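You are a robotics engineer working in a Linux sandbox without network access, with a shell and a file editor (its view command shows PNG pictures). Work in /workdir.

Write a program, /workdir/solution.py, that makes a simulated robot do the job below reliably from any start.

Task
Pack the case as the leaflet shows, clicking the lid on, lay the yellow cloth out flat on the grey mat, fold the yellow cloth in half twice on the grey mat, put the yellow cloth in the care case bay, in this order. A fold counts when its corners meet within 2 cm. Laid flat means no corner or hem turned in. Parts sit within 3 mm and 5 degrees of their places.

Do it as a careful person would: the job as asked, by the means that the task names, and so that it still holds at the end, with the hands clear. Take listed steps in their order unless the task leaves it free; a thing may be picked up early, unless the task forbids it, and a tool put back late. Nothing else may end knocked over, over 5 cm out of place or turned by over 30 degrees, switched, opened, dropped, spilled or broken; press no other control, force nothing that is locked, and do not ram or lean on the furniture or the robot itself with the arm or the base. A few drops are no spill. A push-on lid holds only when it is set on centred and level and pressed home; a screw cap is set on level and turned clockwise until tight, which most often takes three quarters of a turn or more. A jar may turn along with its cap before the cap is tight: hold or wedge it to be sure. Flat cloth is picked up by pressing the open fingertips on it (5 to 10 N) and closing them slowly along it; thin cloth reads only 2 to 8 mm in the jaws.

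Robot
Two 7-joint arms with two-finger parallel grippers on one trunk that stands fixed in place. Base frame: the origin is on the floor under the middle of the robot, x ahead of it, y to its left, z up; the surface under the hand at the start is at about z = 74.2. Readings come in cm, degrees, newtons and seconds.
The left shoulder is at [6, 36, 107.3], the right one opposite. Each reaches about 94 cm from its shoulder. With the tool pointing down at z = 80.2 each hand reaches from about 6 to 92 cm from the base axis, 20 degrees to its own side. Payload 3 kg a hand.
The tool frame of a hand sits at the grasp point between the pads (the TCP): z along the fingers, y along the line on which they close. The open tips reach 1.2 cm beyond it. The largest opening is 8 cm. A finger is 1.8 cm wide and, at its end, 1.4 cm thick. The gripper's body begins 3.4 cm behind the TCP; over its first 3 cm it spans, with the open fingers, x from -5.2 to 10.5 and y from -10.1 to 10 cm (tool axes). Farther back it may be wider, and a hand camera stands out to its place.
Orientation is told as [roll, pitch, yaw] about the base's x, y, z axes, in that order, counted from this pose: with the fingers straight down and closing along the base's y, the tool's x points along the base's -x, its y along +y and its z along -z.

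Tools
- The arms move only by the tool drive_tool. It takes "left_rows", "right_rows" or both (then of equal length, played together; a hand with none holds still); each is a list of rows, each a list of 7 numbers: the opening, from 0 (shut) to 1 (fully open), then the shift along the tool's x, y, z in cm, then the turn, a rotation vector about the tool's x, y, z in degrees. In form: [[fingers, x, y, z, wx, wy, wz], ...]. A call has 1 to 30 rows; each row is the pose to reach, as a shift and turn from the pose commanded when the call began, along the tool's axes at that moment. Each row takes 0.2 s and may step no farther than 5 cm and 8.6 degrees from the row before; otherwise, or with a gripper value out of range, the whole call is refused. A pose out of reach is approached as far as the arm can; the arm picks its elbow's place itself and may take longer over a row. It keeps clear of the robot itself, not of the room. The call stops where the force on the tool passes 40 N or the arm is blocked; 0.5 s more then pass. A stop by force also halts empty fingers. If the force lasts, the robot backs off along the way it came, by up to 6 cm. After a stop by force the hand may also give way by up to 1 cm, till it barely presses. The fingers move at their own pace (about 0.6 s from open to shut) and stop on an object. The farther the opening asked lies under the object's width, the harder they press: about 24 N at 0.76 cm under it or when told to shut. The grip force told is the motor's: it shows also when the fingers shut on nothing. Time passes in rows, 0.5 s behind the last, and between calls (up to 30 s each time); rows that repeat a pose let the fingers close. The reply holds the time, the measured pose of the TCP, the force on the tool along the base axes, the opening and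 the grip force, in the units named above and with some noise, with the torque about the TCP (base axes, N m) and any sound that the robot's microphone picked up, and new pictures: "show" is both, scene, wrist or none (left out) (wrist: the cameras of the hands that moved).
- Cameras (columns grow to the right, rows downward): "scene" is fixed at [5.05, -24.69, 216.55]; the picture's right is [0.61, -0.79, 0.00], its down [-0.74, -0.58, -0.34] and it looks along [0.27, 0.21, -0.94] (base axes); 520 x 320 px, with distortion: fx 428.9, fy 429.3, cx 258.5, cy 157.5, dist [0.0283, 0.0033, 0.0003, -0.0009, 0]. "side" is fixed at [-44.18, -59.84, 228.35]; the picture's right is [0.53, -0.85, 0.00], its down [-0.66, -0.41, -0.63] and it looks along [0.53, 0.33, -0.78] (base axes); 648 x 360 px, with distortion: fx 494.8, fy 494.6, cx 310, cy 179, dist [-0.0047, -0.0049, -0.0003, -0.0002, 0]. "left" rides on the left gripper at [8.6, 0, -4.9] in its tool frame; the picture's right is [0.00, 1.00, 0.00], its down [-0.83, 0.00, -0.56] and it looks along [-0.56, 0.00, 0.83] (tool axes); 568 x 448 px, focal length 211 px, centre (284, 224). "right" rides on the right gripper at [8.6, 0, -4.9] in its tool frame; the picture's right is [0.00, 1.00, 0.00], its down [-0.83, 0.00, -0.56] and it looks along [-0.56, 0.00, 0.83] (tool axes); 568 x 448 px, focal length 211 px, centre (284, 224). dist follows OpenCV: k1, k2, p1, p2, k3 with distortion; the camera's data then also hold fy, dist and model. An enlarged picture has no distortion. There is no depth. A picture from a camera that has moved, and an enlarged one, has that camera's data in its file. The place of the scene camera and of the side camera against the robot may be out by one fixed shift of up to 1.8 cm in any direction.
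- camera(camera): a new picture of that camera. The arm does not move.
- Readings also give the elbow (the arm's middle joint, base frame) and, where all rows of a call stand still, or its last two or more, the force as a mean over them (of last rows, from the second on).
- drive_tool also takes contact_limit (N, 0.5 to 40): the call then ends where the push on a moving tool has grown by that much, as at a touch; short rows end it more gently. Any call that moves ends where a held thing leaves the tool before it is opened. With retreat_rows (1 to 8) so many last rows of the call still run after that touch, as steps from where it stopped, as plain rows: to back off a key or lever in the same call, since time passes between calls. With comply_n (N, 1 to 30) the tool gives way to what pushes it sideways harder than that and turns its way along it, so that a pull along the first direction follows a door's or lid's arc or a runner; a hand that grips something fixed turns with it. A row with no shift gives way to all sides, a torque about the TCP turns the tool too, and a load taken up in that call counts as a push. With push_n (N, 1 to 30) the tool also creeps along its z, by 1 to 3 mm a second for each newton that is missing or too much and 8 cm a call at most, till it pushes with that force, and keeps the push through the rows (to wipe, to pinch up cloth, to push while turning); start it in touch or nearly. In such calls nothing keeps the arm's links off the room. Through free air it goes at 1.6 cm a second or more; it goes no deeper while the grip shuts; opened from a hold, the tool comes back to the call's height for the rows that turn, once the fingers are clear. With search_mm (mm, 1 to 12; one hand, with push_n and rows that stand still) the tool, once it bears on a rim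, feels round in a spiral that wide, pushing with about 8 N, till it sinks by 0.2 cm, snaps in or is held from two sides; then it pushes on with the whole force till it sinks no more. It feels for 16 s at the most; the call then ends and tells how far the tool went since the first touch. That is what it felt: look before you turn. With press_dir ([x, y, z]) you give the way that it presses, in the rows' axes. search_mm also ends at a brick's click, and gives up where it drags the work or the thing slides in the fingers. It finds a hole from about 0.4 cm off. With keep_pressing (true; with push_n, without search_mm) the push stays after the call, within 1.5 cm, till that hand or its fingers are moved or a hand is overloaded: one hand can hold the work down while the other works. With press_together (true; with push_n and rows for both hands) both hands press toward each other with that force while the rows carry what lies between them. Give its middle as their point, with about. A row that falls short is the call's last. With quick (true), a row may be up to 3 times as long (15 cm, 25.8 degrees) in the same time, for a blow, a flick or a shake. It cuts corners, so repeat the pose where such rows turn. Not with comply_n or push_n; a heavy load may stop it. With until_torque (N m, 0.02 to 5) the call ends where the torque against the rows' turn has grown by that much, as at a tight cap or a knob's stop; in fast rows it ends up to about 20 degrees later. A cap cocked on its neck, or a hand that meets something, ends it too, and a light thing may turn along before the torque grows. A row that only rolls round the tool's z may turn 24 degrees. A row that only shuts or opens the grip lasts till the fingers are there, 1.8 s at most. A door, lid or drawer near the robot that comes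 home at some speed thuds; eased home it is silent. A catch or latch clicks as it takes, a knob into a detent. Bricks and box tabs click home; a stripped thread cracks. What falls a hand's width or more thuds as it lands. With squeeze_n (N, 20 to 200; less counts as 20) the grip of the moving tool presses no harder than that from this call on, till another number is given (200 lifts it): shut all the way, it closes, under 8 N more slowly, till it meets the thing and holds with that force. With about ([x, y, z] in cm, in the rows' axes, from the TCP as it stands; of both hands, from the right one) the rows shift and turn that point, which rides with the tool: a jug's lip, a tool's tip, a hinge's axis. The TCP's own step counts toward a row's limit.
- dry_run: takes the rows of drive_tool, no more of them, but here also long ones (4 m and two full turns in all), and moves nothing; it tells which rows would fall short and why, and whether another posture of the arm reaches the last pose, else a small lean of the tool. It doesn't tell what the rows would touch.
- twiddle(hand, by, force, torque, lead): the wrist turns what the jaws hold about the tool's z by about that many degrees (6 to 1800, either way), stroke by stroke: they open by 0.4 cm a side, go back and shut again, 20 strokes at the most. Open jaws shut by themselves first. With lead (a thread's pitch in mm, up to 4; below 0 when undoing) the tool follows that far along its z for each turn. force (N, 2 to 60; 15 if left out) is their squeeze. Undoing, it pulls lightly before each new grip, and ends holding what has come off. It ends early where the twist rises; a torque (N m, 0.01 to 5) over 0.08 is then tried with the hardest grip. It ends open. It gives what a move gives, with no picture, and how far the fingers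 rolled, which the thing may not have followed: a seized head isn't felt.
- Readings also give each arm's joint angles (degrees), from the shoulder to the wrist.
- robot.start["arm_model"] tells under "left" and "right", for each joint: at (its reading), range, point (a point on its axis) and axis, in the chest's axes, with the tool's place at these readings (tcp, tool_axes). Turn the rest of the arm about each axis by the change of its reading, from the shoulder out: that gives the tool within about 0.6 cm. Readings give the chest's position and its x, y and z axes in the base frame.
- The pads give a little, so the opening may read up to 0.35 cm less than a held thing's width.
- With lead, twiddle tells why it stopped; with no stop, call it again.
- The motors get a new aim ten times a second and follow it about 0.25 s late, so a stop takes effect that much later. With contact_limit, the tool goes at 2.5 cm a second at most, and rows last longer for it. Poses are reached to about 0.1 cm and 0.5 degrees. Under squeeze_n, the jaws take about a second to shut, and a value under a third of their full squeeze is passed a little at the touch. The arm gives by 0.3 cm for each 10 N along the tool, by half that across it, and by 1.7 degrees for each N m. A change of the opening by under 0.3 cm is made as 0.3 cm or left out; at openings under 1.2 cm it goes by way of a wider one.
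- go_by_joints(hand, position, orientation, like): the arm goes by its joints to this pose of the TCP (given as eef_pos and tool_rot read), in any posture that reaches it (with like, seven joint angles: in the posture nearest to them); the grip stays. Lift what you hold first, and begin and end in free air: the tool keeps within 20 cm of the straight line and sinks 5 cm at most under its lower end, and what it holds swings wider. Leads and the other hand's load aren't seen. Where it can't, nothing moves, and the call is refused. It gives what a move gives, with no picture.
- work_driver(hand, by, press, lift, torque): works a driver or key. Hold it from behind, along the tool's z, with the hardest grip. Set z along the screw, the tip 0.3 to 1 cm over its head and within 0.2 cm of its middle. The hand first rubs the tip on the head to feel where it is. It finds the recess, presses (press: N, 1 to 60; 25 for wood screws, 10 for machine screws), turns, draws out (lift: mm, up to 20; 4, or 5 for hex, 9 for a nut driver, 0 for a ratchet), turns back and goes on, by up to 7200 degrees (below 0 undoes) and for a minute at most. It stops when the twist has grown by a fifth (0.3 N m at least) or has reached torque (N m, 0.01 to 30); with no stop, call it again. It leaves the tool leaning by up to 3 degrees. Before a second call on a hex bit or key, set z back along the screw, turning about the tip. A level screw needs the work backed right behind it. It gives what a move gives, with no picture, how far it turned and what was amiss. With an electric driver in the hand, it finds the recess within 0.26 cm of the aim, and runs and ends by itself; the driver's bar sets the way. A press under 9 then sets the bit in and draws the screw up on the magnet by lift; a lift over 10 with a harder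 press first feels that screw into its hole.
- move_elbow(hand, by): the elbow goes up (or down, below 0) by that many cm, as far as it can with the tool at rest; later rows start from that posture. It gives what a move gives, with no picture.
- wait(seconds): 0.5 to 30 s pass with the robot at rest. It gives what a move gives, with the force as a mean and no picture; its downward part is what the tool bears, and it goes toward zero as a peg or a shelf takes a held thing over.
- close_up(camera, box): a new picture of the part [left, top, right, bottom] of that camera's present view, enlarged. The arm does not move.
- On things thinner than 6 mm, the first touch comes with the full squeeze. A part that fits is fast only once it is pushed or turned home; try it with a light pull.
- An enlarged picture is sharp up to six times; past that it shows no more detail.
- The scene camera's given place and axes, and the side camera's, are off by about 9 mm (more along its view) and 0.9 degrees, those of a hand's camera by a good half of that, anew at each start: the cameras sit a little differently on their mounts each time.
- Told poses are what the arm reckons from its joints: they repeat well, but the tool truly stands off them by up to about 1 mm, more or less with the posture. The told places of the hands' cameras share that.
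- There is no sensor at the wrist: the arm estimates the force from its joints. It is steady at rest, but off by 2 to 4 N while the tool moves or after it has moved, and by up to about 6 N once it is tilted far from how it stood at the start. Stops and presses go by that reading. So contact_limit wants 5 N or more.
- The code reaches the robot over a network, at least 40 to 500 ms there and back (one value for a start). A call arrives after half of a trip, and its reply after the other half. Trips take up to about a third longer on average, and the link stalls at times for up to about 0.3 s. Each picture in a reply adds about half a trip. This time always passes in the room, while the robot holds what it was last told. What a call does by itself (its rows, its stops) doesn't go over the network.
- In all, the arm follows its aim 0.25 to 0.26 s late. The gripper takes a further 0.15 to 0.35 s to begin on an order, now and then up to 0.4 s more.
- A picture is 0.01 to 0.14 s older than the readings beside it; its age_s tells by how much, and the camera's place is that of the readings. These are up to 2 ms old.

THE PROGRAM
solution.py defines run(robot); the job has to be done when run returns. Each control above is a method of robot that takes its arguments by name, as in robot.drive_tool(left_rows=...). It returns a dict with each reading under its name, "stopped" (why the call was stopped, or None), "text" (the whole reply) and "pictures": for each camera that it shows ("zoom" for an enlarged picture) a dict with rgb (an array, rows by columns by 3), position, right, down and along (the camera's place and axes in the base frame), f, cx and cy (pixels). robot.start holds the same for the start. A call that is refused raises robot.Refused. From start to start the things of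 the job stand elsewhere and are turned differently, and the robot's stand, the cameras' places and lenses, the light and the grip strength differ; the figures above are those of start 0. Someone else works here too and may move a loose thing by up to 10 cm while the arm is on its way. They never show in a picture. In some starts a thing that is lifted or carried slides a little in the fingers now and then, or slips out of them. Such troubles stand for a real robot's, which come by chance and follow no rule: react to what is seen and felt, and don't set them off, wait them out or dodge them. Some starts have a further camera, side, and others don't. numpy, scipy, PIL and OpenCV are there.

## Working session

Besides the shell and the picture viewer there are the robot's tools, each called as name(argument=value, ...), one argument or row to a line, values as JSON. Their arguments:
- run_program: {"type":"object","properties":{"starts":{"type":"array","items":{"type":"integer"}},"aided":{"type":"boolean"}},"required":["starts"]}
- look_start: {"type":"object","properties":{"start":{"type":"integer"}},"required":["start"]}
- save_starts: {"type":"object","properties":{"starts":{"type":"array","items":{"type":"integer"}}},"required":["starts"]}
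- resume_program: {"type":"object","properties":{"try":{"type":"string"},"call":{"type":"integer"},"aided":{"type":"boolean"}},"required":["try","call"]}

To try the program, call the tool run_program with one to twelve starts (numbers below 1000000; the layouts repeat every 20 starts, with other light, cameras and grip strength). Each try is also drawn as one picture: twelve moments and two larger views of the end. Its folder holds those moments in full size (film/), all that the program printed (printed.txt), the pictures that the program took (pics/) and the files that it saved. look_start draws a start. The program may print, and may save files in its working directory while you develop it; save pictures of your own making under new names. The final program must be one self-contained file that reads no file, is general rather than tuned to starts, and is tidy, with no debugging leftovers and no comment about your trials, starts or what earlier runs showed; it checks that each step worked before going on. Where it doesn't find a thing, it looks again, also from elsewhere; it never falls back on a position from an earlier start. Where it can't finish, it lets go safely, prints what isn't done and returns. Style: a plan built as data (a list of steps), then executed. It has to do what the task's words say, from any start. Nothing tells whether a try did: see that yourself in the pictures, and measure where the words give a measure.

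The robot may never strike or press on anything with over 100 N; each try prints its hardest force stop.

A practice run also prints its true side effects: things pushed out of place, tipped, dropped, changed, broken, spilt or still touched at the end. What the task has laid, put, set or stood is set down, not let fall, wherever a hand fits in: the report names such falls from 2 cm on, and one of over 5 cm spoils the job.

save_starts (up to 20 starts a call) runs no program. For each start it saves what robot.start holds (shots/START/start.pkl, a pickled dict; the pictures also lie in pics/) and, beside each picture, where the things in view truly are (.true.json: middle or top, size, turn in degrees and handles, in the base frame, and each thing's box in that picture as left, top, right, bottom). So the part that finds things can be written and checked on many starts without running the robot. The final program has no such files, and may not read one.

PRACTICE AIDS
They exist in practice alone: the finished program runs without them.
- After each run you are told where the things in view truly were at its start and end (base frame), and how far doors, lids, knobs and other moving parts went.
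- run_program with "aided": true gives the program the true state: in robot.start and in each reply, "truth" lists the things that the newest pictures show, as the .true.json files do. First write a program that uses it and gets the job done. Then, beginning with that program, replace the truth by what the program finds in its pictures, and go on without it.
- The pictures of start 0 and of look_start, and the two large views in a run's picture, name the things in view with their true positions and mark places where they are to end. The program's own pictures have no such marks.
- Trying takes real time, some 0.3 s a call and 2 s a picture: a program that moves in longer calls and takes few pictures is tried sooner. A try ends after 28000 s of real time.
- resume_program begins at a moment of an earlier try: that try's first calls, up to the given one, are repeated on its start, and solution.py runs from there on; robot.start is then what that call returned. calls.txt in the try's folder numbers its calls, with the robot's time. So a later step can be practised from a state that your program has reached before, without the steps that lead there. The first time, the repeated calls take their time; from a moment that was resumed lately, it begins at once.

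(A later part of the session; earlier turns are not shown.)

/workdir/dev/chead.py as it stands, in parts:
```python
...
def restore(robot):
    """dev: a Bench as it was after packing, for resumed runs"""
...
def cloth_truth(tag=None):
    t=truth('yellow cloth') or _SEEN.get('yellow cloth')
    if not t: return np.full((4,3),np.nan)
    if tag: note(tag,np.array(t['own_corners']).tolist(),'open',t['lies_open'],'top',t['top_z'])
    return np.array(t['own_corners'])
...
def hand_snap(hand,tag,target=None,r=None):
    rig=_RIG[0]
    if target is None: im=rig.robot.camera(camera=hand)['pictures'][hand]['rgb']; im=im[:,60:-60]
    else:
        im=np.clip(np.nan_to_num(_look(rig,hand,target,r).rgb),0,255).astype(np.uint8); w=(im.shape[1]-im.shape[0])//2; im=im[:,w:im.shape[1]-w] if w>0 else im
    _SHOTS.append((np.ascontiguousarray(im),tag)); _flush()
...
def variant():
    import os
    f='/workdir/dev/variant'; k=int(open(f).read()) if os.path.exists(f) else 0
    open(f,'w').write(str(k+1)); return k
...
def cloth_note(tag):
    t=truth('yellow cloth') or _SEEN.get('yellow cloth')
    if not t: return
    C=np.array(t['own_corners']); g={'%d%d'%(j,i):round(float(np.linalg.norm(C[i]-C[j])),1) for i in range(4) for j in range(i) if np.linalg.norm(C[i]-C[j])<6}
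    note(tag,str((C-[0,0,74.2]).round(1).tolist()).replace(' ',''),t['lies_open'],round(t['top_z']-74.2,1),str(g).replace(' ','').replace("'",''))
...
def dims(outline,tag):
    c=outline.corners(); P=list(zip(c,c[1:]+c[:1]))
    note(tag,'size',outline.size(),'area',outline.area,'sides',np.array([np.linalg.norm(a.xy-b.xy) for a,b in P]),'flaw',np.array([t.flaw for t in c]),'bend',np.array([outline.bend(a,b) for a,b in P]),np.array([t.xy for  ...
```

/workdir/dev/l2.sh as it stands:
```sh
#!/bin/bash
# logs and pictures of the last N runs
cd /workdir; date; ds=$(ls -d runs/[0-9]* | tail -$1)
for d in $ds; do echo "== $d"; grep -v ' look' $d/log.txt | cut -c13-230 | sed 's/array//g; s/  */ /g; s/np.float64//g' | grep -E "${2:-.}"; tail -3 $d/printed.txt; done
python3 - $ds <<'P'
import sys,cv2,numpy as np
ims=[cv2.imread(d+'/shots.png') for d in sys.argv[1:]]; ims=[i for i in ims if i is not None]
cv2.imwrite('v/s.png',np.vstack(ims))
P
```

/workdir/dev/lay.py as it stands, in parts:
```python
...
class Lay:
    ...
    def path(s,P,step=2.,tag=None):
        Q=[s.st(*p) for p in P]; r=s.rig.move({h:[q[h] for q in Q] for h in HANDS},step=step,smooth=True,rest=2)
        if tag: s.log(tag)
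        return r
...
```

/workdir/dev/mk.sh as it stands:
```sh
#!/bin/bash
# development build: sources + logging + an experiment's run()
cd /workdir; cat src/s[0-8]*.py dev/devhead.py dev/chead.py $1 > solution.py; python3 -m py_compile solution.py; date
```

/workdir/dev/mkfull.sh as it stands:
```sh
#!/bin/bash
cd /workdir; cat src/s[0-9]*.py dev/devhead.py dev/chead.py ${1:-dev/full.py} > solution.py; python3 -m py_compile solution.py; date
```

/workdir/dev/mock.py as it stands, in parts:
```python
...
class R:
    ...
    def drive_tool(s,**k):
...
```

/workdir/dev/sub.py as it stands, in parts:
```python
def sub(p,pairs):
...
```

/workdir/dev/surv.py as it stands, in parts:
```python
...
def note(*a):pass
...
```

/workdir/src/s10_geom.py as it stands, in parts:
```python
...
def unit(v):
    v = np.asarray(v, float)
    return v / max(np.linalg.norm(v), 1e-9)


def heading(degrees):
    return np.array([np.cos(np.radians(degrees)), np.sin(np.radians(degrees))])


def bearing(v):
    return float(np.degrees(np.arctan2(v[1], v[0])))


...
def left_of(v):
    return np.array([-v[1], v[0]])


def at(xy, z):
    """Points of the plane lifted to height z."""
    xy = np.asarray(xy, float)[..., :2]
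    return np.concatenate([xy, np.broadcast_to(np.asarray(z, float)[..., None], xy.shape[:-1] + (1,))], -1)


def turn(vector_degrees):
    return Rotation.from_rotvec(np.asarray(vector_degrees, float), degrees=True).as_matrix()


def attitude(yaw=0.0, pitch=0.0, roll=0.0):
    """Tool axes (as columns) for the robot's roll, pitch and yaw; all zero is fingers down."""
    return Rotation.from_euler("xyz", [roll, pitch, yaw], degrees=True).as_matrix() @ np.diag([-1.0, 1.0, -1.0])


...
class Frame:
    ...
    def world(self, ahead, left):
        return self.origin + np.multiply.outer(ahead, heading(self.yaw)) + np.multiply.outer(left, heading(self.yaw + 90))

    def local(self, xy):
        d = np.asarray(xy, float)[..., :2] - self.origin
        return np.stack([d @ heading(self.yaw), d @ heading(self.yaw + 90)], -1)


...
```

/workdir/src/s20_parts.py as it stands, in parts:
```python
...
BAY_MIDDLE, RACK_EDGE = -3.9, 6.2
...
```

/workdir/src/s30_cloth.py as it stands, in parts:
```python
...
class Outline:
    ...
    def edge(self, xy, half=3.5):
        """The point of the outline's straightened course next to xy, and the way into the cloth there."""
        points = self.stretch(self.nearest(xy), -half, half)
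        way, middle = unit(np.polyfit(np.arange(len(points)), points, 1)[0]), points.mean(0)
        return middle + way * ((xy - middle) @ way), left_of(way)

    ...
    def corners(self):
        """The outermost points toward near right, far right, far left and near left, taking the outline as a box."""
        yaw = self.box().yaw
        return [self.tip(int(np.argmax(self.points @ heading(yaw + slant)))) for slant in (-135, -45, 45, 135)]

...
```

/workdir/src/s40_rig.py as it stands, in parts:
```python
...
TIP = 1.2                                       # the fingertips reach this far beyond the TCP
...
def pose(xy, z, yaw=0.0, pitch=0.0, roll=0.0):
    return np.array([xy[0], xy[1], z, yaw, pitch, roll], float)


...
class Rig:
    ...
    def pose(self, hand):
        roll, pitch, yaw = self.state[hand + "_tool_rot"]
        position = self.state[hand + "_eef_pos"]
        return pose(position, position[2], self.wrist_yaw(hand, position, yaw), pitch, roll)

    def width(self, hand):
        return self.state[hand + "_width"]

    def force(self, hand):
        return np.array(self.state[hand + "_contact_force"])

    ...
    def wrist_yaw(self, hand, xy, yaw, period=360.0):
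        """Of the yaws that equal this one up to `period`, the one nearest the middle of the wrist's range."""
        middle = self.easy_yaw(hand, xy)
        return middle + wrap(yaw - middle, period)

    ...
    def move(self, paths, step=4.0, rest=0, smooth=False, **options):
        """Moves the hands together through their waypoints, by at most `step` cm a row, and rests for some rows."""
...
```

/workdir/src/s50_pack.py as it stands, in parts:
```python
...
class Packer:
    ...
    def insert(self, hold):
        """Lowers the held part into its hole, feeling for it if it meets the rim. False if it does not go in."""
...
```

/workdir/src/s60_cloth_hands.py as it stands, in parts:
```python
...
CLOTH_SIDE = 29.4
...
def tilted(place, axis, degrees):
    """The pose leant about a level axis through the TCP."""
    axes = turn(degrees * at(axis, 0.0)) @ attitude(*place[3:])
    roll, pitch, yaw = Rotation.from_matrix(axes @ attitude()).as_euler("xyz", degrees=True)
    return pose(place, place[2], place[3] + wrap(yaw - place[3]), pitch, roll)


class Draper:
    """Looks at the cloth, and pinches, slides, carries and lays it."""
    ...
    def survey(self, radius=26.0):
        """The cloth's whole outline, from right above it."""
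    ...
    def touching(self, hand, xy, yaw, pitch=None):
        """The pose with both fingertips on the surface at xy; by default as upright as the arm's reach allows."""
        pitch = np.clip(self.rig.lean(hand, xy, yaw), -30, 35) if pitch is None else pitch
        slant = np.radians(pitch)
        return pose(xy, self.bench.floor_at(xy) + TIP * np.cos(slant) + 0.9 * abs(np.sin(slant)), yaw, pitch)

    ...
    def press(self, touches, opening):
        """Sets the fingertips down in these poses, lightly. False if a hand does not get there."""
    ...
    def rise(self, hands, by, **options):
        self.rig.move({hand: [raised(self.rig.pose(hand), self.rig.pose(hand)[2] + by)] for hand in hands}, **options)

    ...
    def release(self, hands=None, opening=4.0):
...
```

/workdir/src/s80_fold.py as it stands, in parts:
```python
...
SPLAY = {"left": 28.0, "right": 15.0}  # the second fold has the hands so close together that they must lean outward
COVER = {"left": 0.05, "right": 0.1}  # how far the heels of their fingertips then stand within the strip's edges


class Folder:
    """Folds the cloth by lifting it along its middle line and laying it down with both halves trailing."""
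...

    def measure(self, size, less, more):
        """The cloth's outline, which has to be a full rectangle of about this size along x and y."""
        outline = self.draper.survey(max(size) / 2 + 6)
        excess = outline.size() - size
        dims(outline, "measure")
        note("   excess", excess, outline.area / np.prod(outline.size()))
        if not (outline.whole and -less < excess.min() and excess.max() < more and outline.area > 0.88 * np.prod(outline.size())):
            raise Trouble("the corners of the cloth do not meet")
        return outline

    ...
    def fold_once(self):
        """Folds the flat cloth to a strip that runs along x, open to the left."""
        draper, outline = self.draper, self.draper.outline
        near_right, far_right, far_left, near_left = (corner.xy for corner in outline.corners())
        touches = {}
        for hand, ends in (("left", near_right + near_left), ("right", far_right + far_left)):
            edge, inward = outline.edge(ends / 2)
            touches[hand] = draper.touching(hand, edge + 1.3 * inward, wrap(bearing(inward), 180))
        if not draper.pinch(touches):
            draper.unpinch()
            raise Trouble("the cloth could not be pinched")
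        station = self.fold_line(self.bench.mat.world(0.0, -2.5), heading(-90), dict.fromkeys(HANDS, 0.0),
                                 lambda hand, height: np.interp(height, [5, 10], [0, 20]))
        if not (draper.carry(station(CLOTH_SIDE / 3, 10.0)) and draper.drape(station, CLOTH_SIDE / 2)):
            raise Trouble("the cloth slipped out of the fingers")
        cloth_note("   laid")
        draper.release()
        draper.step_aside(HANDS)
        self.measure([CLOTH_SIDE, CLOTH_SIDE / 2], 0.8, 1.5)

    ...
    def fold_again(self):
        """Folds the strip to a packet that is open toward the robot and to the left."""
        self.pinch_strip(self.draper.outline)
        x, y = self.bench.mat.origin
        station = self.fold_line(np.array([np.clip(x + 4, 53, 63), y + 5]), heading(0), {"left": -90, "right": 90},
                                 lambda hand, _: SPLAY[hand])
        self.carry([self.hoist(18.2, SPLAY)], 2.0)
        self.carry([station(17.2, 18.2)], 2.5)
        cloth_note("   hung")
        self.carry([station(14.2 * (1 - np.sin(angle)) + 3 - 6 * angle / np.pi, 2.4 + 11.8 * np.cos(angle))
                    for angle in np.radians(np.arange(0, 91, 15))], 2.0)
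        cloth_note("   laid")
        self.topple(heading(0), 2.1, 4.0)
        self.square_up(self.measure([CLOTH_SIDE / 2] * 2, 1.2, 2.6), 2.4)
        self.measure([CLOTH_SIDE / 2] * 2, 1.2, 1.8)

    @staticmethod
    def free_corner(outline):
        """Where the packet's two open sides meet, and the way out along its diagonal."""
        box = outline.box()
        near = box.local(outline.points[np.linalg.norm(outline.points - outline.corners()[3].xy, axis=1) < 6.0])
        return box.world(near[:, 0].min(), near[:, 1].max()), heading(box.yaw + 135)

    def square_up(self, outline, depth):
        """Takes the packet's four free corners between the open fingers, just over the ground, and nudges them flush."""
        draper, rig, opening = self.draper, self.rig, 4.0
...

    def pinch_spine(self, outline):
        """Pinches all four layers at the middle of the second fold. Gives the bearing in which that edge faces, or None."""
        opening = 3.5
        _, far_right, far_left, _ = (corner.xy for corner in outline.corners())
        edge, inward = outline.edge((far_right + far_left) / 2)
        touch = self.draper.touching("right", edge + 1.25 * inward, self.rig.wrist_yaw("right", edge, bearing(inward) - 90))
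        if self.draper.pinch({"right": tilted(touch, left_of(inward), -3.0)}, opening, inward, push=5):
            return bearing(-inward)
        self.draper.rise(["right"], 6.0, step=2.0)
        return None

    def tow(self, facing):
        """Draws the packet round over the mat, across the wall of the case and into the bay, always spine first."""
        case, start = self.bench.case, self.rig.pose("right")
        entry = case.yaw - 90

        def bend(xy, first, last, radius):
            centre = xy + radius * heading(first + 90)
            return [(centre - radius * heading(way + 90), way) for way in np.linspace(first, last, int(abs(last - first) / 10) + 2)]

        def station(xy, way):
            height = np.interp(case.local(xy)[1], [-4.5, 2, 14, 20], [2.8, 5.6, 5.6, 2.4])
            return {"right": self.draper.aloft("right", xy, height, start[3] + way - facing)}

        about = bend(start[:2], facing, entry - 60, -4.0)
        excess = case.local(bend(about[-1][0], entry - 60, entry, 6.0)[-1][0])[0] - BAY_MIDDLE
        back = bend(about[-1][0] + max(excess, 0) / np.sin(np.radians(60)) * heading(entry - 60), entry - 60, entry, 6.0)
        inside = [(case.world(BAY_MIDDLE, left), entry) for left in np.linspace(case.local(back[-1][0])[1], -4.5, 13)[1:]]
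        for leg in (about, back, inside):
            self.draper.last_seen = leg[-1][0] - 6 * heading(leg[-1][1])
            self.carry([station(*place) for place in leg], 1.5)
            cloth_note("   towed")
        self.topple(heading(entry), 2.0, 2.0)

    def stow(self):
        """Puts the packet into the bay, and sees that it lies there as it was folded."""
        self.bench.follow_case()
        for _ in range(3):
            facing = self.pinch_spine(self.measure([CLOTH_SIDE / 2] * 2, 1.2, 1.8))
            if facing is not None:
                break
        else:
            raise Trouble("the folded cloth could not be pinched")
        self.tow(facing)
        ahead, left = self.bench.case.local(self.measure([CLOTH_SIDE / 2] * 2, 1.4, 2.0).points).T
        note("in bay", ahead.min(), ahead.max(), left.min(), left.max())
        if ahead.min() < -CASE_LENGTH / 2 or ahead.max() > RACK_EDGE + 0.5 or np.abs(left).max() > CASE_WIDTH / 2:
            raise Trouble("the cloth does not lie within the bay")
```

View /workdir/v/s.png

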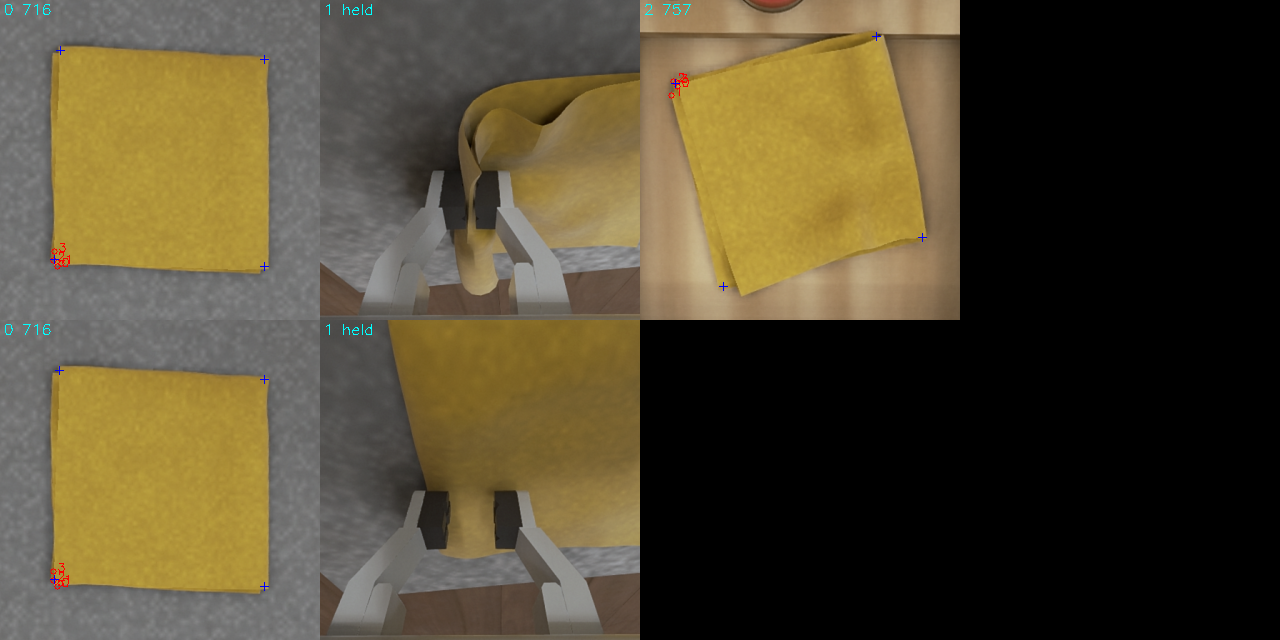

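```bash
cd /workdir; cat dev/sub.py; python3 - <<'EOF'
import sys; sys.path.insert(0,'dev')
from sub import sub
sub('src/s80_fold.py',[
('''COVER = {"left": 0.05, "right": 0.1}  # how far the heels of their fingertips then stand within the strip's edges
''','''COVER = {"left": 0.05, "right": 0.1}  # how far the heels of their fingertips then stand within the strip's edges
SPINE_GRIP = 4.3  # the packet is pinched this near its closed corner, so that its stiff closed side has to bend there
'''),
('''        self.square_up(self.measure([CLOTH_SIDE / 2] * 2, 1.2, 2.6), 2.4)
        self.measure([CLOTH_SIDE / 2] * 2, 1.2, 1.8)
''','''        self.measure([CLOTH_SIDE / 2] * 2, 1.0, 1.4, 0.93)
'''),
(('''    @staticmethod
    def free_corner''','''    def pinch_spine('''),''),
('''at the middle of the second fold. Gives''','''at the second fold. Gives'''),
('''outline.edge((far_right + far_left) / 2)
        touch =''','''outline.edge(far_right + SPINE_GRIP * unit(far_left - far_right), 2.5)
        touch ='''),
('''opening, inward, push=5):
            return bearing(-inward)
        self.draper.rise(["right"], 6.0, step=2.0)
''','''opening, inward, 5, {"right": 0.22}):
            return bearing(left_of(far_right - far_left))
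        self.draper.release(["right"], opening)
'''),
('''    def measure(self, size, less, more):''','''    def measure(self, size, less, more, fill):'''),
('outline.area > 0.88 * np.prod','outline.area > fill * np.prod'),
('''self.measure([CLOTH_SIDE, CLOTH_SIDE / 2], 0.8, 1.5)''','''self.measure([CLOTH_SIDE, CLOTH_SIDE / 2], 0.8, 1.5, 0.9)'''),
('''self.pinch_spine(self.measure([CLOTH_SIDE / 2] * 2, 1.2, 1.8))''','''self.pinch_spine(self.measure([CLOTH_SIDE / 2] * 2, 1.2, 1.5, 0.92))'''),
('''self.measure([CLOTH_SIDE / 2] * 2, 1.4, 2.0).points''','''self.measure([CLOTH_SIDE / 2] * 2, 1.4, 1.6, 0.91).points'''),
('''        entry = case.yaw - 90
''','''        entry, lane = case.yaw - 90, BAY_MIDDLE - (CLOTH_SIDE / 4 - SPINE_GRIP)
'''),
('''height, start[3] + way - facing)}''','''height, start[3] + way - facing - trim)}'''),
('''            height = np.interp(case.local(xy)[1], [-4.5, 2, 14, 20], [2.8, 5.6, 5.6, 2.4])
''','''            height = np.interp(case.local(xy)[1], [-4.5, 2, 14, 20], [2.8, 5.6, 5.6, 2.4])
            trim = np.interp(case.local(xy)[1], [10, 22], [12, 0])  # held off its middle, the packet trails askew
'''),
('''[-1][0])[0] - BAY_MIDDLE''','''[-1][0])[0] - lane'''),
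('''inside = [(case.world(BAY_MIDDLE, left), entry)''','''inside = [(case.world(lane, left), entry)'''),
])
EOF
sed -n '/def pinch_spine/,$p' src/s80_fold.py; grep -n "def left_of" -A3 src/s10_geom.py; grep -n "BAY_MIDDLE =\|RACK_EDGE\b.*=\|CASE_" src/s20_parts.py | head; for s in 22 30; do grep -n "" runs/083_start$s/calls.txt | head -2; grep -n 'toppled\|squared' runs/083_start$s/log.txt | cut -c1-40; done
```

```text
def sub(p,pairs):
    s=open(p).read()
    for a,b in pairs:
        if isinstance(a,tuple):
            assert s.count(a[0])==1,(p,a[0],s.count(a[0]))
            i=s.index(a[0]); j=s.index(a[1],i+1) if a[1] else len(s); s=s[:i]+b+s[j:]
        else:
            assert s.count(a)==1,(p,a,s.count(a))
            s=s.replace(a,b)
    open(p,'w').write(s)
    def pinch_spine(self, outline):
        """Pinches all four layers at the second fold. Gives the bearing in which that edge faces, or None."""
        opening = 3.5
        _, far_right, far_left, _ = (corner.xy for corner in outline.corners())
        edge, inward = outline.edge(far_right + SPINE_GRIP * unit(far_left - far_right), 2.5)
        touch = self.draper.touching("right", edge + 1.25 * inward, self.rig.wrist_yaw("right", edge, bearing(inward) - 90))
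        if self.draper.pinch({"right": tilted(touch, left_of(inward), -3.0)}, opening, inward, 5, {"right": 0.22}):
            return bearing(left_of(far_right - far_left))
        self.draper.release(["right"], opening)
        return None

    def tow(self, facing):
        """Draws the packet round over the mat, across the wall of the case and into the bay, always spine first."""
        case, start = self.bench.case, self.rig.pose("right")
        entry, lane = case.yaw - 90, BAY_MIDDLE - (CLOTH_SIDE / 4 - SPINE_GRIP)

        def bend(xy, first, last, radius):
            centre = xy + radius * heading(first + 90)
            return [(centre - radius * heading(way + 90), way) for way in np.linspace(first, last, int(abs(last - first) / 10) + 2)]

        def station(xy, way):
            height = np.interp(case.local(xy)[1], [-4.5, 2, 14, 20], [2.8, 5.6, 5.6, 2.4])
            trim = np.interp(case.local(xy)[1], [10, 22], [12, 0])  # held off its middle, the packet trails askew
            return {"right": self.draper.aloft("right", xy, height, start[3] + way - facing - trim)}

        about = bend(start[:2], facing, entry - 60, -4.0)
        excess = case.local(bend(about[-1][0], entry - 60, entry, 6.0)[-1][0])[0] - lane
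        back = bend(about[-1][0] + max(excess, 0) / np.sin(np.radians(60)) * heading(entry - 60), entry - 60, entry, 6.0)
        inside = [(case.world(lane, left), entry) for left in np.linspace(case.local(back[-1][0])[1], -4.5, 13)[1:]]
        for leg in (about, back, inside):
            self.draper.last_seen = leg[-1][0] - 6 * heading(leg[-1][1])
            self.carry([station(*place) for place in leg], 1.5)
            cloth_note("   towed")
        self.topple(heading(entry), 2.0, 2.0)

    def stow(self):
        """Puts the packet into the bay, and sees that it lies there as it was folded."""
        self.bench.follow_case()
        for _ in range(3):
            facing = self.pinch_spine(self.measure([CLOTH_SIDE / 2] * 2, 1.2, 1.5, 0.92))
            if facing is not None:
                break
        else:
            raise Trouble("the folded cloth could not be pinched")
        self.tow(facing)
        ahead, left = self.bench.case.local(self.measure([CLOTH_SIDE / 2] * 2, 1.4, 1.6, 0.91).points).T
        note("in bay", ahead.min(), ahead.max(), left.min(), left.max())
        if ahead.min() < -CASE_LENGTH / 2 or ahead.max() > RACK_EDGE + 0.5 or np.abs(left).max() > CASE_WIDTH / 2:
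            raise Trouble("the cloth does not lie within the bay")

20:def left_of(v):
21-    return np.array([-v[1], v[0]])
22-
23-
75:CASE_LENGTH, CASE_WIDTH, CASE_HEIGHT = 29.0, 24.0, 3.4
76:CASE_FLOOR, CASE_RACK = 0.6, 2.05  # heights over the table of its floor and of the rack with the holes
77:BAY_MIDDLE, RACK_EDGE = -3.9, 6.2
226:    pine = likeness(grid.view(picture, table + CASE_HEIGHT - 1, picture.tones()), "pine")
227:    case, step = find_rectangle(pine, grid, CASE_LENGTH, CASE_WIDTH, yaws)
250:            inner, outer = (picture.colours(at(centres + r * ring, table + CASE_RACK), shade)
280:    expected = at(case.world(HOLE_ROW, lefts), table + CASE_RACK)
1:1 2.8 s drive_tool
2:2 3.9 s drive_tool
186: 716.5 1410    toppled [[44.2,1.9,0.
191: 741.7 1459    squared [[45.6,1.0,0.
1:1 2.1 s drive_tool
2:2 3.2 s drive_tool
203: 767.0 1423    toppled [[48.7,13.9,0
208: 793.0 1467    squared [[49.6,12.7,0
228: 843.4 1633    toppled [[52.5,-19.6,
```

```bash
cd /workdir; python3 - <<'EOF'
import sys; sys.path.insert(0,'dev')
from sub import sub
sub('src/s80_fold.py',[
('np.clip(x + 4, 53, 63), y + 5]','np.clip(x + 4, 53, 63), y + 8.5]'),
('[-4.5, 2, 14, 20], [2.8','[-4.5, 2, 18, 25], [2.8'),
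('[10, 22], [12, 0]','[8, 20], [12, 0]'),
('''        about = bend(start[:2], facing, entry - 60, -4.0)
        excess = case.local(bend(about[-1][0], entry - 60, entry, 6.0)[-1][0])[0] - lane
        back = bend(about[-1][0] + max(excess, 0) / np.sin(np.radians(60)) * heading(entry - 60), entry - 60, entry, 6.0)
''','''        across = entry - 66
        about = bend(start[:2], facing, across, -4.0)
        excess = case.local(bend(about[-1][0], across, entry, 6.0)[-1][0])[0] - lane
        back = bend(about[-1][0] + max(excess, 0) / np.sin(np.radians(entry - across)) * heading(across), across, entry, 6.0)
'''),
])
EOF
dev/mkfull.sh; cat dev/mock.py | head -70; timeout 500 python3 dev/mock.py '[(56,-8.5),(46,-18),(61,2),(66,-4)]' x 2>&1 | tail -30
```

```text
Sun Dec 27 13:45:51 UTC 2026
import os,sys,glob; os.makedirs('/tmp/mock',exist_ok=True); os.chdir('/tmp/mock')
exec(open('/workdir/solution.py').read())
Rig.look=_look
class R:
    class Refused(Exception): pass
    def __init__(s,M):
        s.M=np.array(M,float); s.P={h:(np.array([40,56*SIDE[h],106.]),attitude()) for h in HANDS}; s.w=dict.fromkeys(HANDS,8.); s.t=0; s.poly=None; s.trace=[]
        s.start=s.st(); s.start['chest position']=[0,0,107.3]
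    def st(s):
        d={'stopped':None,'text':'','clock':s.t,'truth':[]}
        for h,(p,a) in s.P.items():
            d[h+'_eef_pos']=p.tolist(); d[h+'_tool_rot']=Rotation.from_matrix(a@attitude()).as_euler('xyz',degrees=True).tolist()
            d[h+'_width']=max(s.w[h],.2); d[h+'_contact_force']=[0,0,5]; d[h+'_joint angles']=[0]*7
        return d
    def drive_tool(s,**k):
        for h in HANDS:
            if h+'_rows' in k:
                p,a=s.P[h]; last=np.zeros(7); assert 0<len(k[h+'_rows'])<=30
                for r in map(np.array,k[h+'_rows']):
                    assert 0<=r[0]<=1 and np.linalg.norm(r[1:4]-last[1:4])<=5 and (Rotation.from_rotvec(r[4:],degrees=True)*Rotation.from_rotvec(last[4:],degrees=True).inv()).magnitude()<np.radians(8.6),(r,last); last=r
                s.P[h]=(p+a@r[1:4],a@turn(r[4:])); s.w[h]=r[0]*8; n=len(k[h+'_rows'])
        s.t+=.2*n+.7; s.trace.append(s.st())
        if V: print('%.0f'%s.t,*[(h[0],_RIG[0].pose.__func__(type('o',(),{'state':s.st(),'wrist_yaw':_RIG[0].wrist_yaw})(),h).round(0).tolist(),round(float(s.w[h]),1)) for h in HANDS if h+'_rows' in k])
        return s.st()
    def pic(s,h,box):
        p,a=s.P[h]; z=568/(box[2]-box[0]); A=a@CAMERA_AXES
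        d=dict(f=211*z,cx=(284-box[0])*z,cy=(224-box[1])*z,position=p+a@CAMERA_PLACE,right=A[:,0],down=A[:,1],along=A[:,2],rgb=np.full((448,568,3),120,np.uint8))
        uv=Picture(d).pixels(at(s.poly,74.35)); cv2.fillPoly(d['rgb'],[(uv*16).astype(np.int32)],(200,165,50),cv2.LINE_AA,4); return d
    def camera(s,camera): return {'pictures':{camera:s.pic(camera,[0,0,568,448])}}
    def close_up(s,camera,box): return {'pictures':{'zoom':s.pic(camera,box)}}
def rect(c,a,b): return c+np.array([[-a,-b],[a,-b],[a,b],[-a,b]])/2
V=0
for M in eval(sys.argv[1]):
    r=R(M); b=Bench(r); b.table=74.; b.mat=Frame(r.M,0.); b.case=Frame(r.M+[-3,-32.5],0.); b.packed=list(PARTS); b.feet={p:b.seat(p) for p in PARTS}
    for h in HANDS: b.rig.mount[h]=np.full(6,1e-6)
    dr=Draper(b); sp=Spreader(dr); f=Folder(dr); dr.last_seen=r.M
    c=np.maximum(sp.middle,[0,-7.5]); r.poly=c+np.array([[-14,-13],[14,-13],[14,13],[10,12],[-14,3]])
    print(M,sp.finish(),[(round(h.flaw,1),h.way,round(h.askew),sp.can_take(h)) for h in sp.hems(dr.outline)])
    V='l' in sys.argv[2]; h=sp.hems(dr.outline)[0]; print(sp.lay_again(h,h.way)); sp.put_down(); V=0
    r.poly=rect(sp.middle,29.4,29.4); print(sp.finish())
    r.poly=np.r_[r.poly[:3],[r.poly[3]+[2.5,0],r.poly[3]-[0,2.5]]]; print(sp.finish()); h=sp.hems(dr.outline)[1]; V='f' in sys.argv[2]; print(sp.lay_again(h,-h.way)); V=0; sp.put_down()
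    r.poly=rect(sp.middle,29.4,29.4); dr.survey(); r.poly=rect(r.M+[0,4],29.8,15); f.fold_once()
    _t=f.topple
    def top(way,*a):
        _t(way,*a); r.poly=rect(np.array([np.clip(M[0]+4,53,63)-4.5,M[1]+5]) if way[0]>.9 else b.case.world(-3.9,0.),15.2,15.1)
    f.topple=top; V='2' in sys.argv[2]; f.fold_again(); V='s' in sys.argv[2]; f.stow(); V=0; b.let_go(); print('ok',r.t)
(56, -8.5) False [(np.float64(0.3), -1, 90, True), (np.float64(0.8), 1, 0, True), (np.float64(1.7), 1, 109, np.False_), (np.float64(2.6), -1, 0, True)]
True
True
False
True
Traceback (most recent call last):
  File "/workdir/dev/mock.py", line 46, in <module>
    f.topple=top; V='2' in sys.argv[2]; f.fold_again(); V='s' in sys.argv[2]; f.stow(); V=0; b.let_go(); print('ok',r.t)
                                        ~~~~~~~~~~~~^^
  File "<string>", line 2170, in fold_again
  File "<string>", line 2166, in pinch_strip
Trouble: the strip could not be pinched
```

```bash
cd /workdir; sed -i 's/max(s.w\[h\],.2)/max(s.w[h],.4)/; s/M\[1\]+5\]/M[1]+8.5]/' dev/mock.py; timeout 500 python3 dev/mock.py '[(56,-8.5),(46,-18),(61,2),(66,-4)]' x 2>&1 | tail -30; cat > dev/e5.py <<'EOF'
TRY='083_start22'
def run(robot):
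    bench=restore(robot); dr=Draper(bench); f=Folder(dr); rig=bench.rig; dr.last_seen=bench.mat.origin+[0,3]
    _t=f.tow
    def tow(a):
        hand_snap('right','held',rig.pose('right')[:3]-[0,0,.6],7); _t(a)
    f.tow=tow
    f.stow()
EOF
dev/mk.sh dev/e5.py
```

```text
(56, -8.5) False [(np.float64(0.3), -1, 90, True), (np.float64(0.8), 1, 0, True), (np.float64(1.7), 1, 109, np.False_), (np.float64(2.6), -1, 0, True)]
True
True
False
True
ok 733.2999999999998
(46, -18) False [(np.float64(0.3), -1, 90, True), (np.float64(1.0), 1, 0, True), (np.float64(1.7), 1, 109, np.False_), (np.float64(2.5), -1, 0, True)]
True
True
False
True
ok 735.5999999999998
(61, 2) False [(np.float64(0.3), -1, 90, True), (np.float64(0.8), 1, 0, True), (np.float64(1.7), 1, 109, np.False_), (np.float64(2.6), -1, 0, True)]
True
True
False
True
ok 732.5000000000001
(66, -4) False [(np.float64(0.3), -1, 90, True), (np.float64(0.8), 1, 0, True), (np.float64(1.7), 1, 110, np.False_), (np.float64(2.7), -1, 0, True)]
True
True
False
True
ok 736.2999999999998
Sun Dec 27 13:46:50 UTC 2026
```

resume_program(
  try="087_start22",
  call=335,
  aided=true,
)

```text
start 22: the program crashed; ended at 764 s after 24 calls; force stops 0; side effects: none; picture: runs/094_start22/film.png
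truly, at the start (base frame, cm): polish bottle middle [33.0, 26.7, 78.4], turned -7.0 degrees; wax tin middle [34.6, 38.3, 75.8], turned -123.0 degrees; rouge stick middle [49.3, 21.5, 77.0], turned -122.0 degrees; wax brush middle [46.2, 16.4, 77.8], turned -159.0 degrees; red lid middle [36.5, 18.2, 74.6], turned -36.0 degrees; yellow cloth middle [63.2, 24.0, 75.8], its own corners [[60.5, 36.4, 74.1], [61.2, 26.9, 74.1], [71.1, 18.2, 74.1], [72.2, 18.9, 74.1]], 23% lying open; grey mat top [51.0, -8.5, 74.2], turned -90.0 degrees; care case bay top [44.1, -41.0, 74.6], turned -90.0 degrees; pine care case middle [48.0, -41.0, 75.7], turned -90.0 degrees; leaflet middle [83.3, -40.1, 87.3], turned -98.0 degrees
truly, at the end (base frame, cm): polish bottle middle [58.1, -32.4, 78.9], turned -7.0 degrees; wax tin middle [58.0, -39.0, 76.4], turned 16.0 degrees; rouge stick middle [58.0, -45.0, 77.6], turned -123.0 degrees; wax brush middle [58.0, -49.9, 78.4], turned 172.0 degrees; red lid middle [58.0, -39.0, 77.9], turned -136.0 degrees; yellow cloth middle [44.3, -40.0, 75.0], its own corners [[51.9, -34.2, 75.3], [48.7, -31.6, 74.8], [49.3, -31.6, 74.8], [49.1, -31.8, 74.7]], 27% lying open; grey mat top [51.0, -8.5, 74.2], turned -90.0 degrees; care case bay top [44.1, -41.0, 74.6], turned -90.0 degrees; pine care case middle [48.0, -41.0, 75.7], turned -90.0 degrees; leaflet middle [83.3, -40.1, 87.3], turned -98.0 degrees
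Traceback (most recent call last):
  File "solution.py", line 2395, in run
    f.stow()
    ~~~~~~^^
  File "solution.py", line 2229, in stow
    ahead, left = self.bench.case.local(self.measure([CLOTH_SIDE / 2] * 2, 1.4, 1.6, 0.91).points).T
                                        ~~~~~~~~~~~~^^^^^^^^^^^^^^^^^^^^^^^^^^^^^^^^^^^^^^
  File "solution.py", line 2072, in measure
    raise Trouble("the corners of the cloth do not meet")
<run_path>.Trouble: the corners of the cloth do not meet
```

```bash
cd /workdir; dev/l2.sh 1
```

```text
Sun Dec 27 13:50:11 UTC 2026
== runs/094_start22
restored 083_start22 Frame(origin=([51.13, -8.42]), yaw=0.0)
follow case Frame(origin=([ 49.37, -39.31]), yaw=1.612898569670918) Frame(origin=([ 48.2 , -40.97]), yaw=-0.38710143032908206)
measure size [15.06 15.18] area 219.87 sides [14.27 14.08 14.49 14.35] flaw [0.28 0.44 0.25 0.41] bend [0.26 0.27 0.56 0.37] [[45.0, -11.8], [59.3, -11.9], [60.0, 2.1], [45.5, 2.5]]
measure [[45.2,2.2,0.9],[45.3,2.1,0.2],[45.5,2.6,0.2],[46.1,2.6,0.1]] 0.27 0.9 {01:0.7,02:0.9,12:0.5,03:1.3,13:0.9,23:0.6}
 excess [0.36 0.48] 0.96
press ('r', ([58.36, -7.54, 85.35, 0. ]), ([0.03, 0.04, 0.2 ]), (3.1))
pinch [('right', 0.47)]
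 pinched [[46.2,2.8,0.9],[45.3,2.3,0.2],[45.5,2.8,0.2],[46.0,2.7,0.1]] 0.22 4.0 {01:1.2,02:1.0,12:0.5,03:0.8,13:0.8,23:0.5}
 towed [[69.8,-8.7,0.6],[69.1,-6.3,0.3],[69.6,-6.4,0.2],[69.4,-6.8,0.1]] 0.2 4.2 {01:2.5,02:2.3,12:0.5,03:2.0,13:0.6,23:0.5}
 towed [[53.7,-20.7,0.8],[52.5,-18.2,0.3],[53.0,-18.3,0.2],[52.9,-18.8,0.1]] 0.2 6.4 {01:2.8,02:2.6,12:0.5,03:2.2,13:0.7,23:0.5}
 towed [[52.1,-33.6,1.1],[49.0,-30.5,0.7],[49.7,-30.6,0.6],[49.5,-30.7,0.5]] 0.23 4.9 {01:4.4,02:3.9,12:0.7,03:3.9,13:0.6,23:0.2}
 toppled [[51.9,-34.1,1.1],[48.7,-31.6,0.6],[49.3,-31.6,0.6],[49.1,-31.8,0.5]] 0.26 3.7 {01:4.1,02:3.6,12:0.6,03:3.7,13:0.5,23:0.3}
measure size [16.61 15.79] area 230.95 sides [14. 15.42 14.32 13.81] flaw [0.83 1.04 3.36 0.17] bend [0.48 2.14 0.19 0.23] [[38.2, -47.8], [52.1, -46.7], [49.4, -31.6], [35.3, -34.3]]
measure [[51.9,-34.2,1.1],[48.7,-31.6,0.6],[49.3,-31.6,0.6],[49.1,-31.8,0.5]] 0.27 3.1 {01:4.2,02:3.7,12:0.6,03:3.7,13:0.5,23:0.3}
 excess [1.91 1.09] 0.88
  File "solution.py", line 2072, in measure
    raise Trouble("the corners of the cloth do not meet")
<run_path>.Trouble: the corners of the cloth do not meet
```

View /workdir/v/s.png

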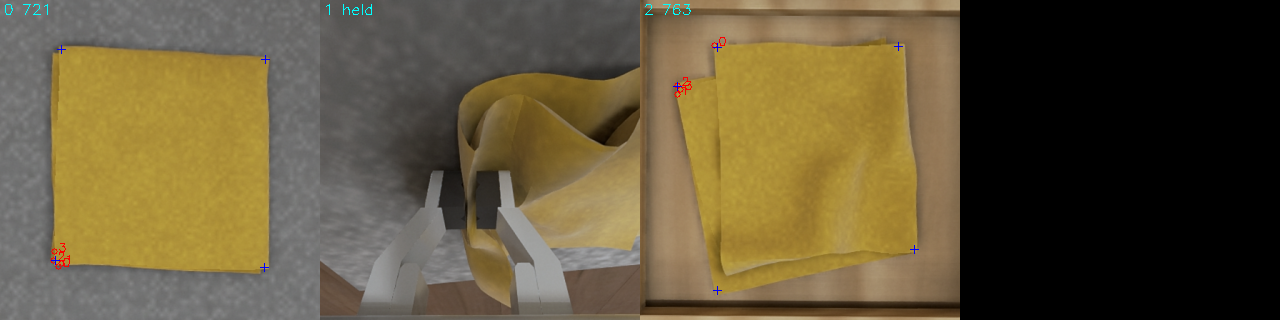

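```bash
cd /workdir; cat > dev/e3.py <<'EOF'
TRY='083_start22'
VARS=[dict(opening=3.5,inset=1.25,tilt=-3,push=5,anchor=1.7,along=7.3,roll=0),
      dict(opening=3.5,inset=1.25,tilt=-3,push=5,anchor=1.0,along=7.3,roll=20),
      dict(opening=3.5,inset=1.25,tilt=-3,push=12,anchor=1,along=7.3,roll=0),
      ]
def run(robot):
    k=variant(); V=VARS[k%len(VARS)]
    bench=restore(robot); dr=Draper(bench); f=Folder(dr); rig=bench.rig; dr.last_seen=bench.mat.origin+[0,3]
    note('VARIANT',k,V)
    outline=dr.survey(14); cloth_note('start')
    _, far_right, far_left, _ = (corner.xy for corner in outline.corners())
    edge, inward = outline.edge(far_right + V['along']*unit(far_left-far_right),2.5)
    touch = dr.touching("right", edge + V['inset'] * inward, rig.wrist_yaw("right", edge, bearing(inward) - 90))
    touch=tilted(touch, left_of(inward), V['tilt']); o=V['opening']; anchor=inward*V['anchor']
    S=lambda tag:(hand_snap('right',tag,rig.pose('right')[:3]-[0,0,.6],7),cloth_note('  '+tag),note('     w',rig.width('right'),rig.pose('right'),rig.force('right')))
    dr.press({'right':touch},o)
    p0=rig.pose('right'); A=attitude(*p0[3:]); side=np.sign(A[:2,1]@inward); tip=p0[:3]+A@[0,side*o/2,TIP]
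    rows=[]; O=[*np.linspace(o,1.3,7),1.3,1.3]
    for w in O:
        t=(o-w)/(o-1.3); R=turn(V['roll']*np.clip(t*1.4-.3,0,1)*at(left_of(inward),0.))@A
        P=tip+at((V['anchor']-1)*(o-w)/2*inward,0.)-R@[0,side*w/2,TIP]
        rows.append([w/8,*((P-p0[:3])@A).tolist(),*Rotation.from_matrix(A.T@R).as_rotvec(degrees=True).tolist()])
    rig.opening['right']=1.3; rig.state=robot.drive_tool(right_rows=rows,push_n=V['push']); S('1.3')
    rig.opening['right']=0.
    rig.move({'right':[rig.pose('right')+pose(0.45*inward,0.12)]},rest=4)
    dr.rise(['right'],0.8,step=1.,rest=2); bench.holding={'right'}; S('lifted')
    C=cloth_truth()
    if rig.width('right')>0.1 and np.linalg.norm(C[:,None]-C,axis=2).max()<2:
        f.tow(bearing(-inward)); dims(dr.survey(14),'END')
EOF
echo 0 > dev/variant; dev/mk.sh dev/e3.py
```

```text
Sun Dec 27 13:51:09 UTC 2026
```

resume_program(
  try="087_start22",
  call=335,
  aided=true,
)

```text
start 22: the program ran to its end; ended at 759 s after 22 calls; force stops 0; side effects: none; picture: runs/095_start22/film.png
truly, at the start (base frame, cm): polish bottle middle [33.0, 26.7, 78.4], turned -7.0 degrees; wax tin middle [34.6, 38.3, 75.8], turned -123.0 degrees; rouge stick middle [49.3, 21.5, 77.0], turned -122.0 degrees; wax brush middle [46.2, 16.4, 77.8], turned -159.0 degrees; red lid middle [36.5, 18.2, 74.6], turned -36.0 degrees; yellow cloth middle [63.2, 24.0, 75.8], its own corners [[60.5, 36.4, 74.1], [61.2, 26.9, 74.1], [71.1, 18.2, 74.1], [72.2, 18.9, 74.1]], 23% lying open; grey mat top [51.0, -8.5, 74.2], turned -90.0 degrees; care case bay top [44.1, -41.0, 74.6], turned -90.0 degrees; pine care case middle [48.0, -41.0, 75.7], turned -90.0 degrees; leaflet middle [83.3, -40.1, 87.3], turned -98.0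 degrees
truly, at the end (base frame, cm): polish bottle middle [58.1, -32.4, 78.9], turned -7.0 degrees; wax tin middle [58.0, -39.0, 76.4], turned 16.0 degrees; rouge stick middle [58.0, -45.0, 77.6], turned -123.0 degrees; wax brush middle [58.0, -49.9, 78.4], turned 172.0 degrees; red lid middle [58.0, -39.0, 77.9], turned -136.0 degrees; yellow cloth middle [42.3, -41.4, 74.9], its own corners [[50.4, -35.7, 75.3], [50.0, -35.8, 74.8], [50.3, -36.0, 74.8], [50.0, -36.2, 74.7]], 26% lying open; grey mat top [51.0, -8.5, 74.2], turned -90.0 degrees; care case bay top [44.1, -41.0, 74.6], turned -90.0 degrees; pine care case middle [48.0, -41.0, 75.7], turned -90.0 degrees; leaflet middle [83.3, -40.1, 87.3], turned -98.0 degrees
```

resume_program(
  try="087_start22",
  call=335,
  aided=true,
)

```text
start 22: the program ran to its end; ended at 759 s after 22 calls; force stops 0; side effects: none; picture: runs/096_start22/film.png
truly, at the start (base frame, cm): polish bottle middle [33.0, 26.7, 78.4], turned -7.0 degrees; wax tin middle [34.6, 38.3, 75.8], turned -123.0 degrees; rouge stick middle [49.3, 21.5, 77.0], turned -122.0 degrees; wax brush middle [46.2, 16.4, 77.8], turned -159.0 degrees; red lid middle [36.5, 18.2, 74.6], turned -36.0 degrees; yellow cloth middle [63.2, 24.0, 75.8], its own corners [[60.5, 36.4, 74.1], [61.2, 26.9, 74.1], [71.1, 18.2, 74.1], [72.2, 18.9, 74.1]], 23% lying open; grey mat top [51.0, -8.5, 74.2], turned -90.0 degrees; care case bay top [44.1, -41.0, 74.6], turned -90.0 degrees; pine care case middle [48.0, -41.0, 75.7], turned -90.0 degrees; leaflet middle [83.3, -40.1, 87.3], turned -98.0 degrees
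truly, at the end (base frame, cm): polish bottle middle [58.1, -32.4, 78.9], turned -7.0 degrees; wax tin middle [58.0, -39.0, 76.4], turned 16.0 degrees; rouge stick middle [58.0, -45.0, 77.6], turned -123.0 degrees; wax brush middle [58.0, -49.9, 78.4], turned 172.0 degrees; red lid middle [58.0, -39.0, 77.9], turned -136.0 degrees; yellow cloth middle [42.2, -41.0, 75.0], its own corners [[50.8, -35.7, 75.3], [49.8, -35.2, 74.9], [49.8, -35.2, 74.8], [49.3, -35.2, 74.7]], 27% lying open; grey mat top [51.0, -8.5, 74.2], turned -90.0 degrees; care case bay top [44.1, -41.0, 74.6], turned -90.0 degrees; pine care case middle [48.0, -41.0, 75.7], turned -90.0 degrees; leaflet middle [83.3, -40.1, 87.3], turned -98.0 degrees
```

resume_program(
  try="087_start22",
  call=335,
  aided=true,
)

```text
start 22: the program ran to its end; ended at 732 s after 12 calls; force stops 0; side effects: none; picture: runs/097_start22/film.png
truly, at the start (base frame, cm): polish bottle middle [33.0, 26.7, 78.4], turned -7.0 degrees; wax tin middle [34.6, 38.3, 75.8], turned -123.0 degrees; rouge stick middle [49.3, 21.5, 77.0], turned -122.0 degrees; wax brush middle [46.2, 16.4, 77.8], turned -159.0 degrees; red lid middle [36.5, 18.2, 74.6], turned -36.0 degrees; yellow cloth middle [63.2, 24.0, 75.8], its own corners [[60.5, 36.4, 74.1], [61.2, 26.9, 74.1], [71.1, 18.2, 74.1], [72.2, 18.9, 74.1]], 23% lying open; grey mat top [51.0, -8.5, 74.2], turned -90.0 degrees; care case bay top [44.1, -41.0, 74.6], turned -90.0 degrees; pine care case middle [48.0, -41.0, 75.7], turned -90.0 degrees; leaflet middle [83.3, -40.1, 87.3], turned -98.0 degrees
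truly, at the end (base frame, cm): polish bottle middle [58.1, -32.4, 78.9], turned -7.0 degrees; wax tin middle [58.0, -39.0, 76.4], turned 16.0 degrees; rouge stick middle [58.0, -45.0, 77.6], turned -123.0 degrees; wax brush middle [58.0, -49.9, 78.4], turned 172.0 degrees; red lid middle [58.0, -39.0, 77.9], turned -136.0 degrees; yellow cloth middle [52.0, -4.5, 74.4], its own corners [[45.4, 2.4, 75.1], [45.2, 2.2, 74.4], [45.3, 2.7, 74.4], [46.1, 2.6, 74.3]], 27% lying open; grey mat top [51.0, -8.5, 74.2], turned -90.0 degrees; care case bay top [44.1, -41.0, 74.6], turned -90.0 degrees; pine care case middle [48.0, -41.0, 75.7], turned -90.0 degrees; leaflet middle [83.3, -40.1, 87.3], turned -98.0 degrees
```

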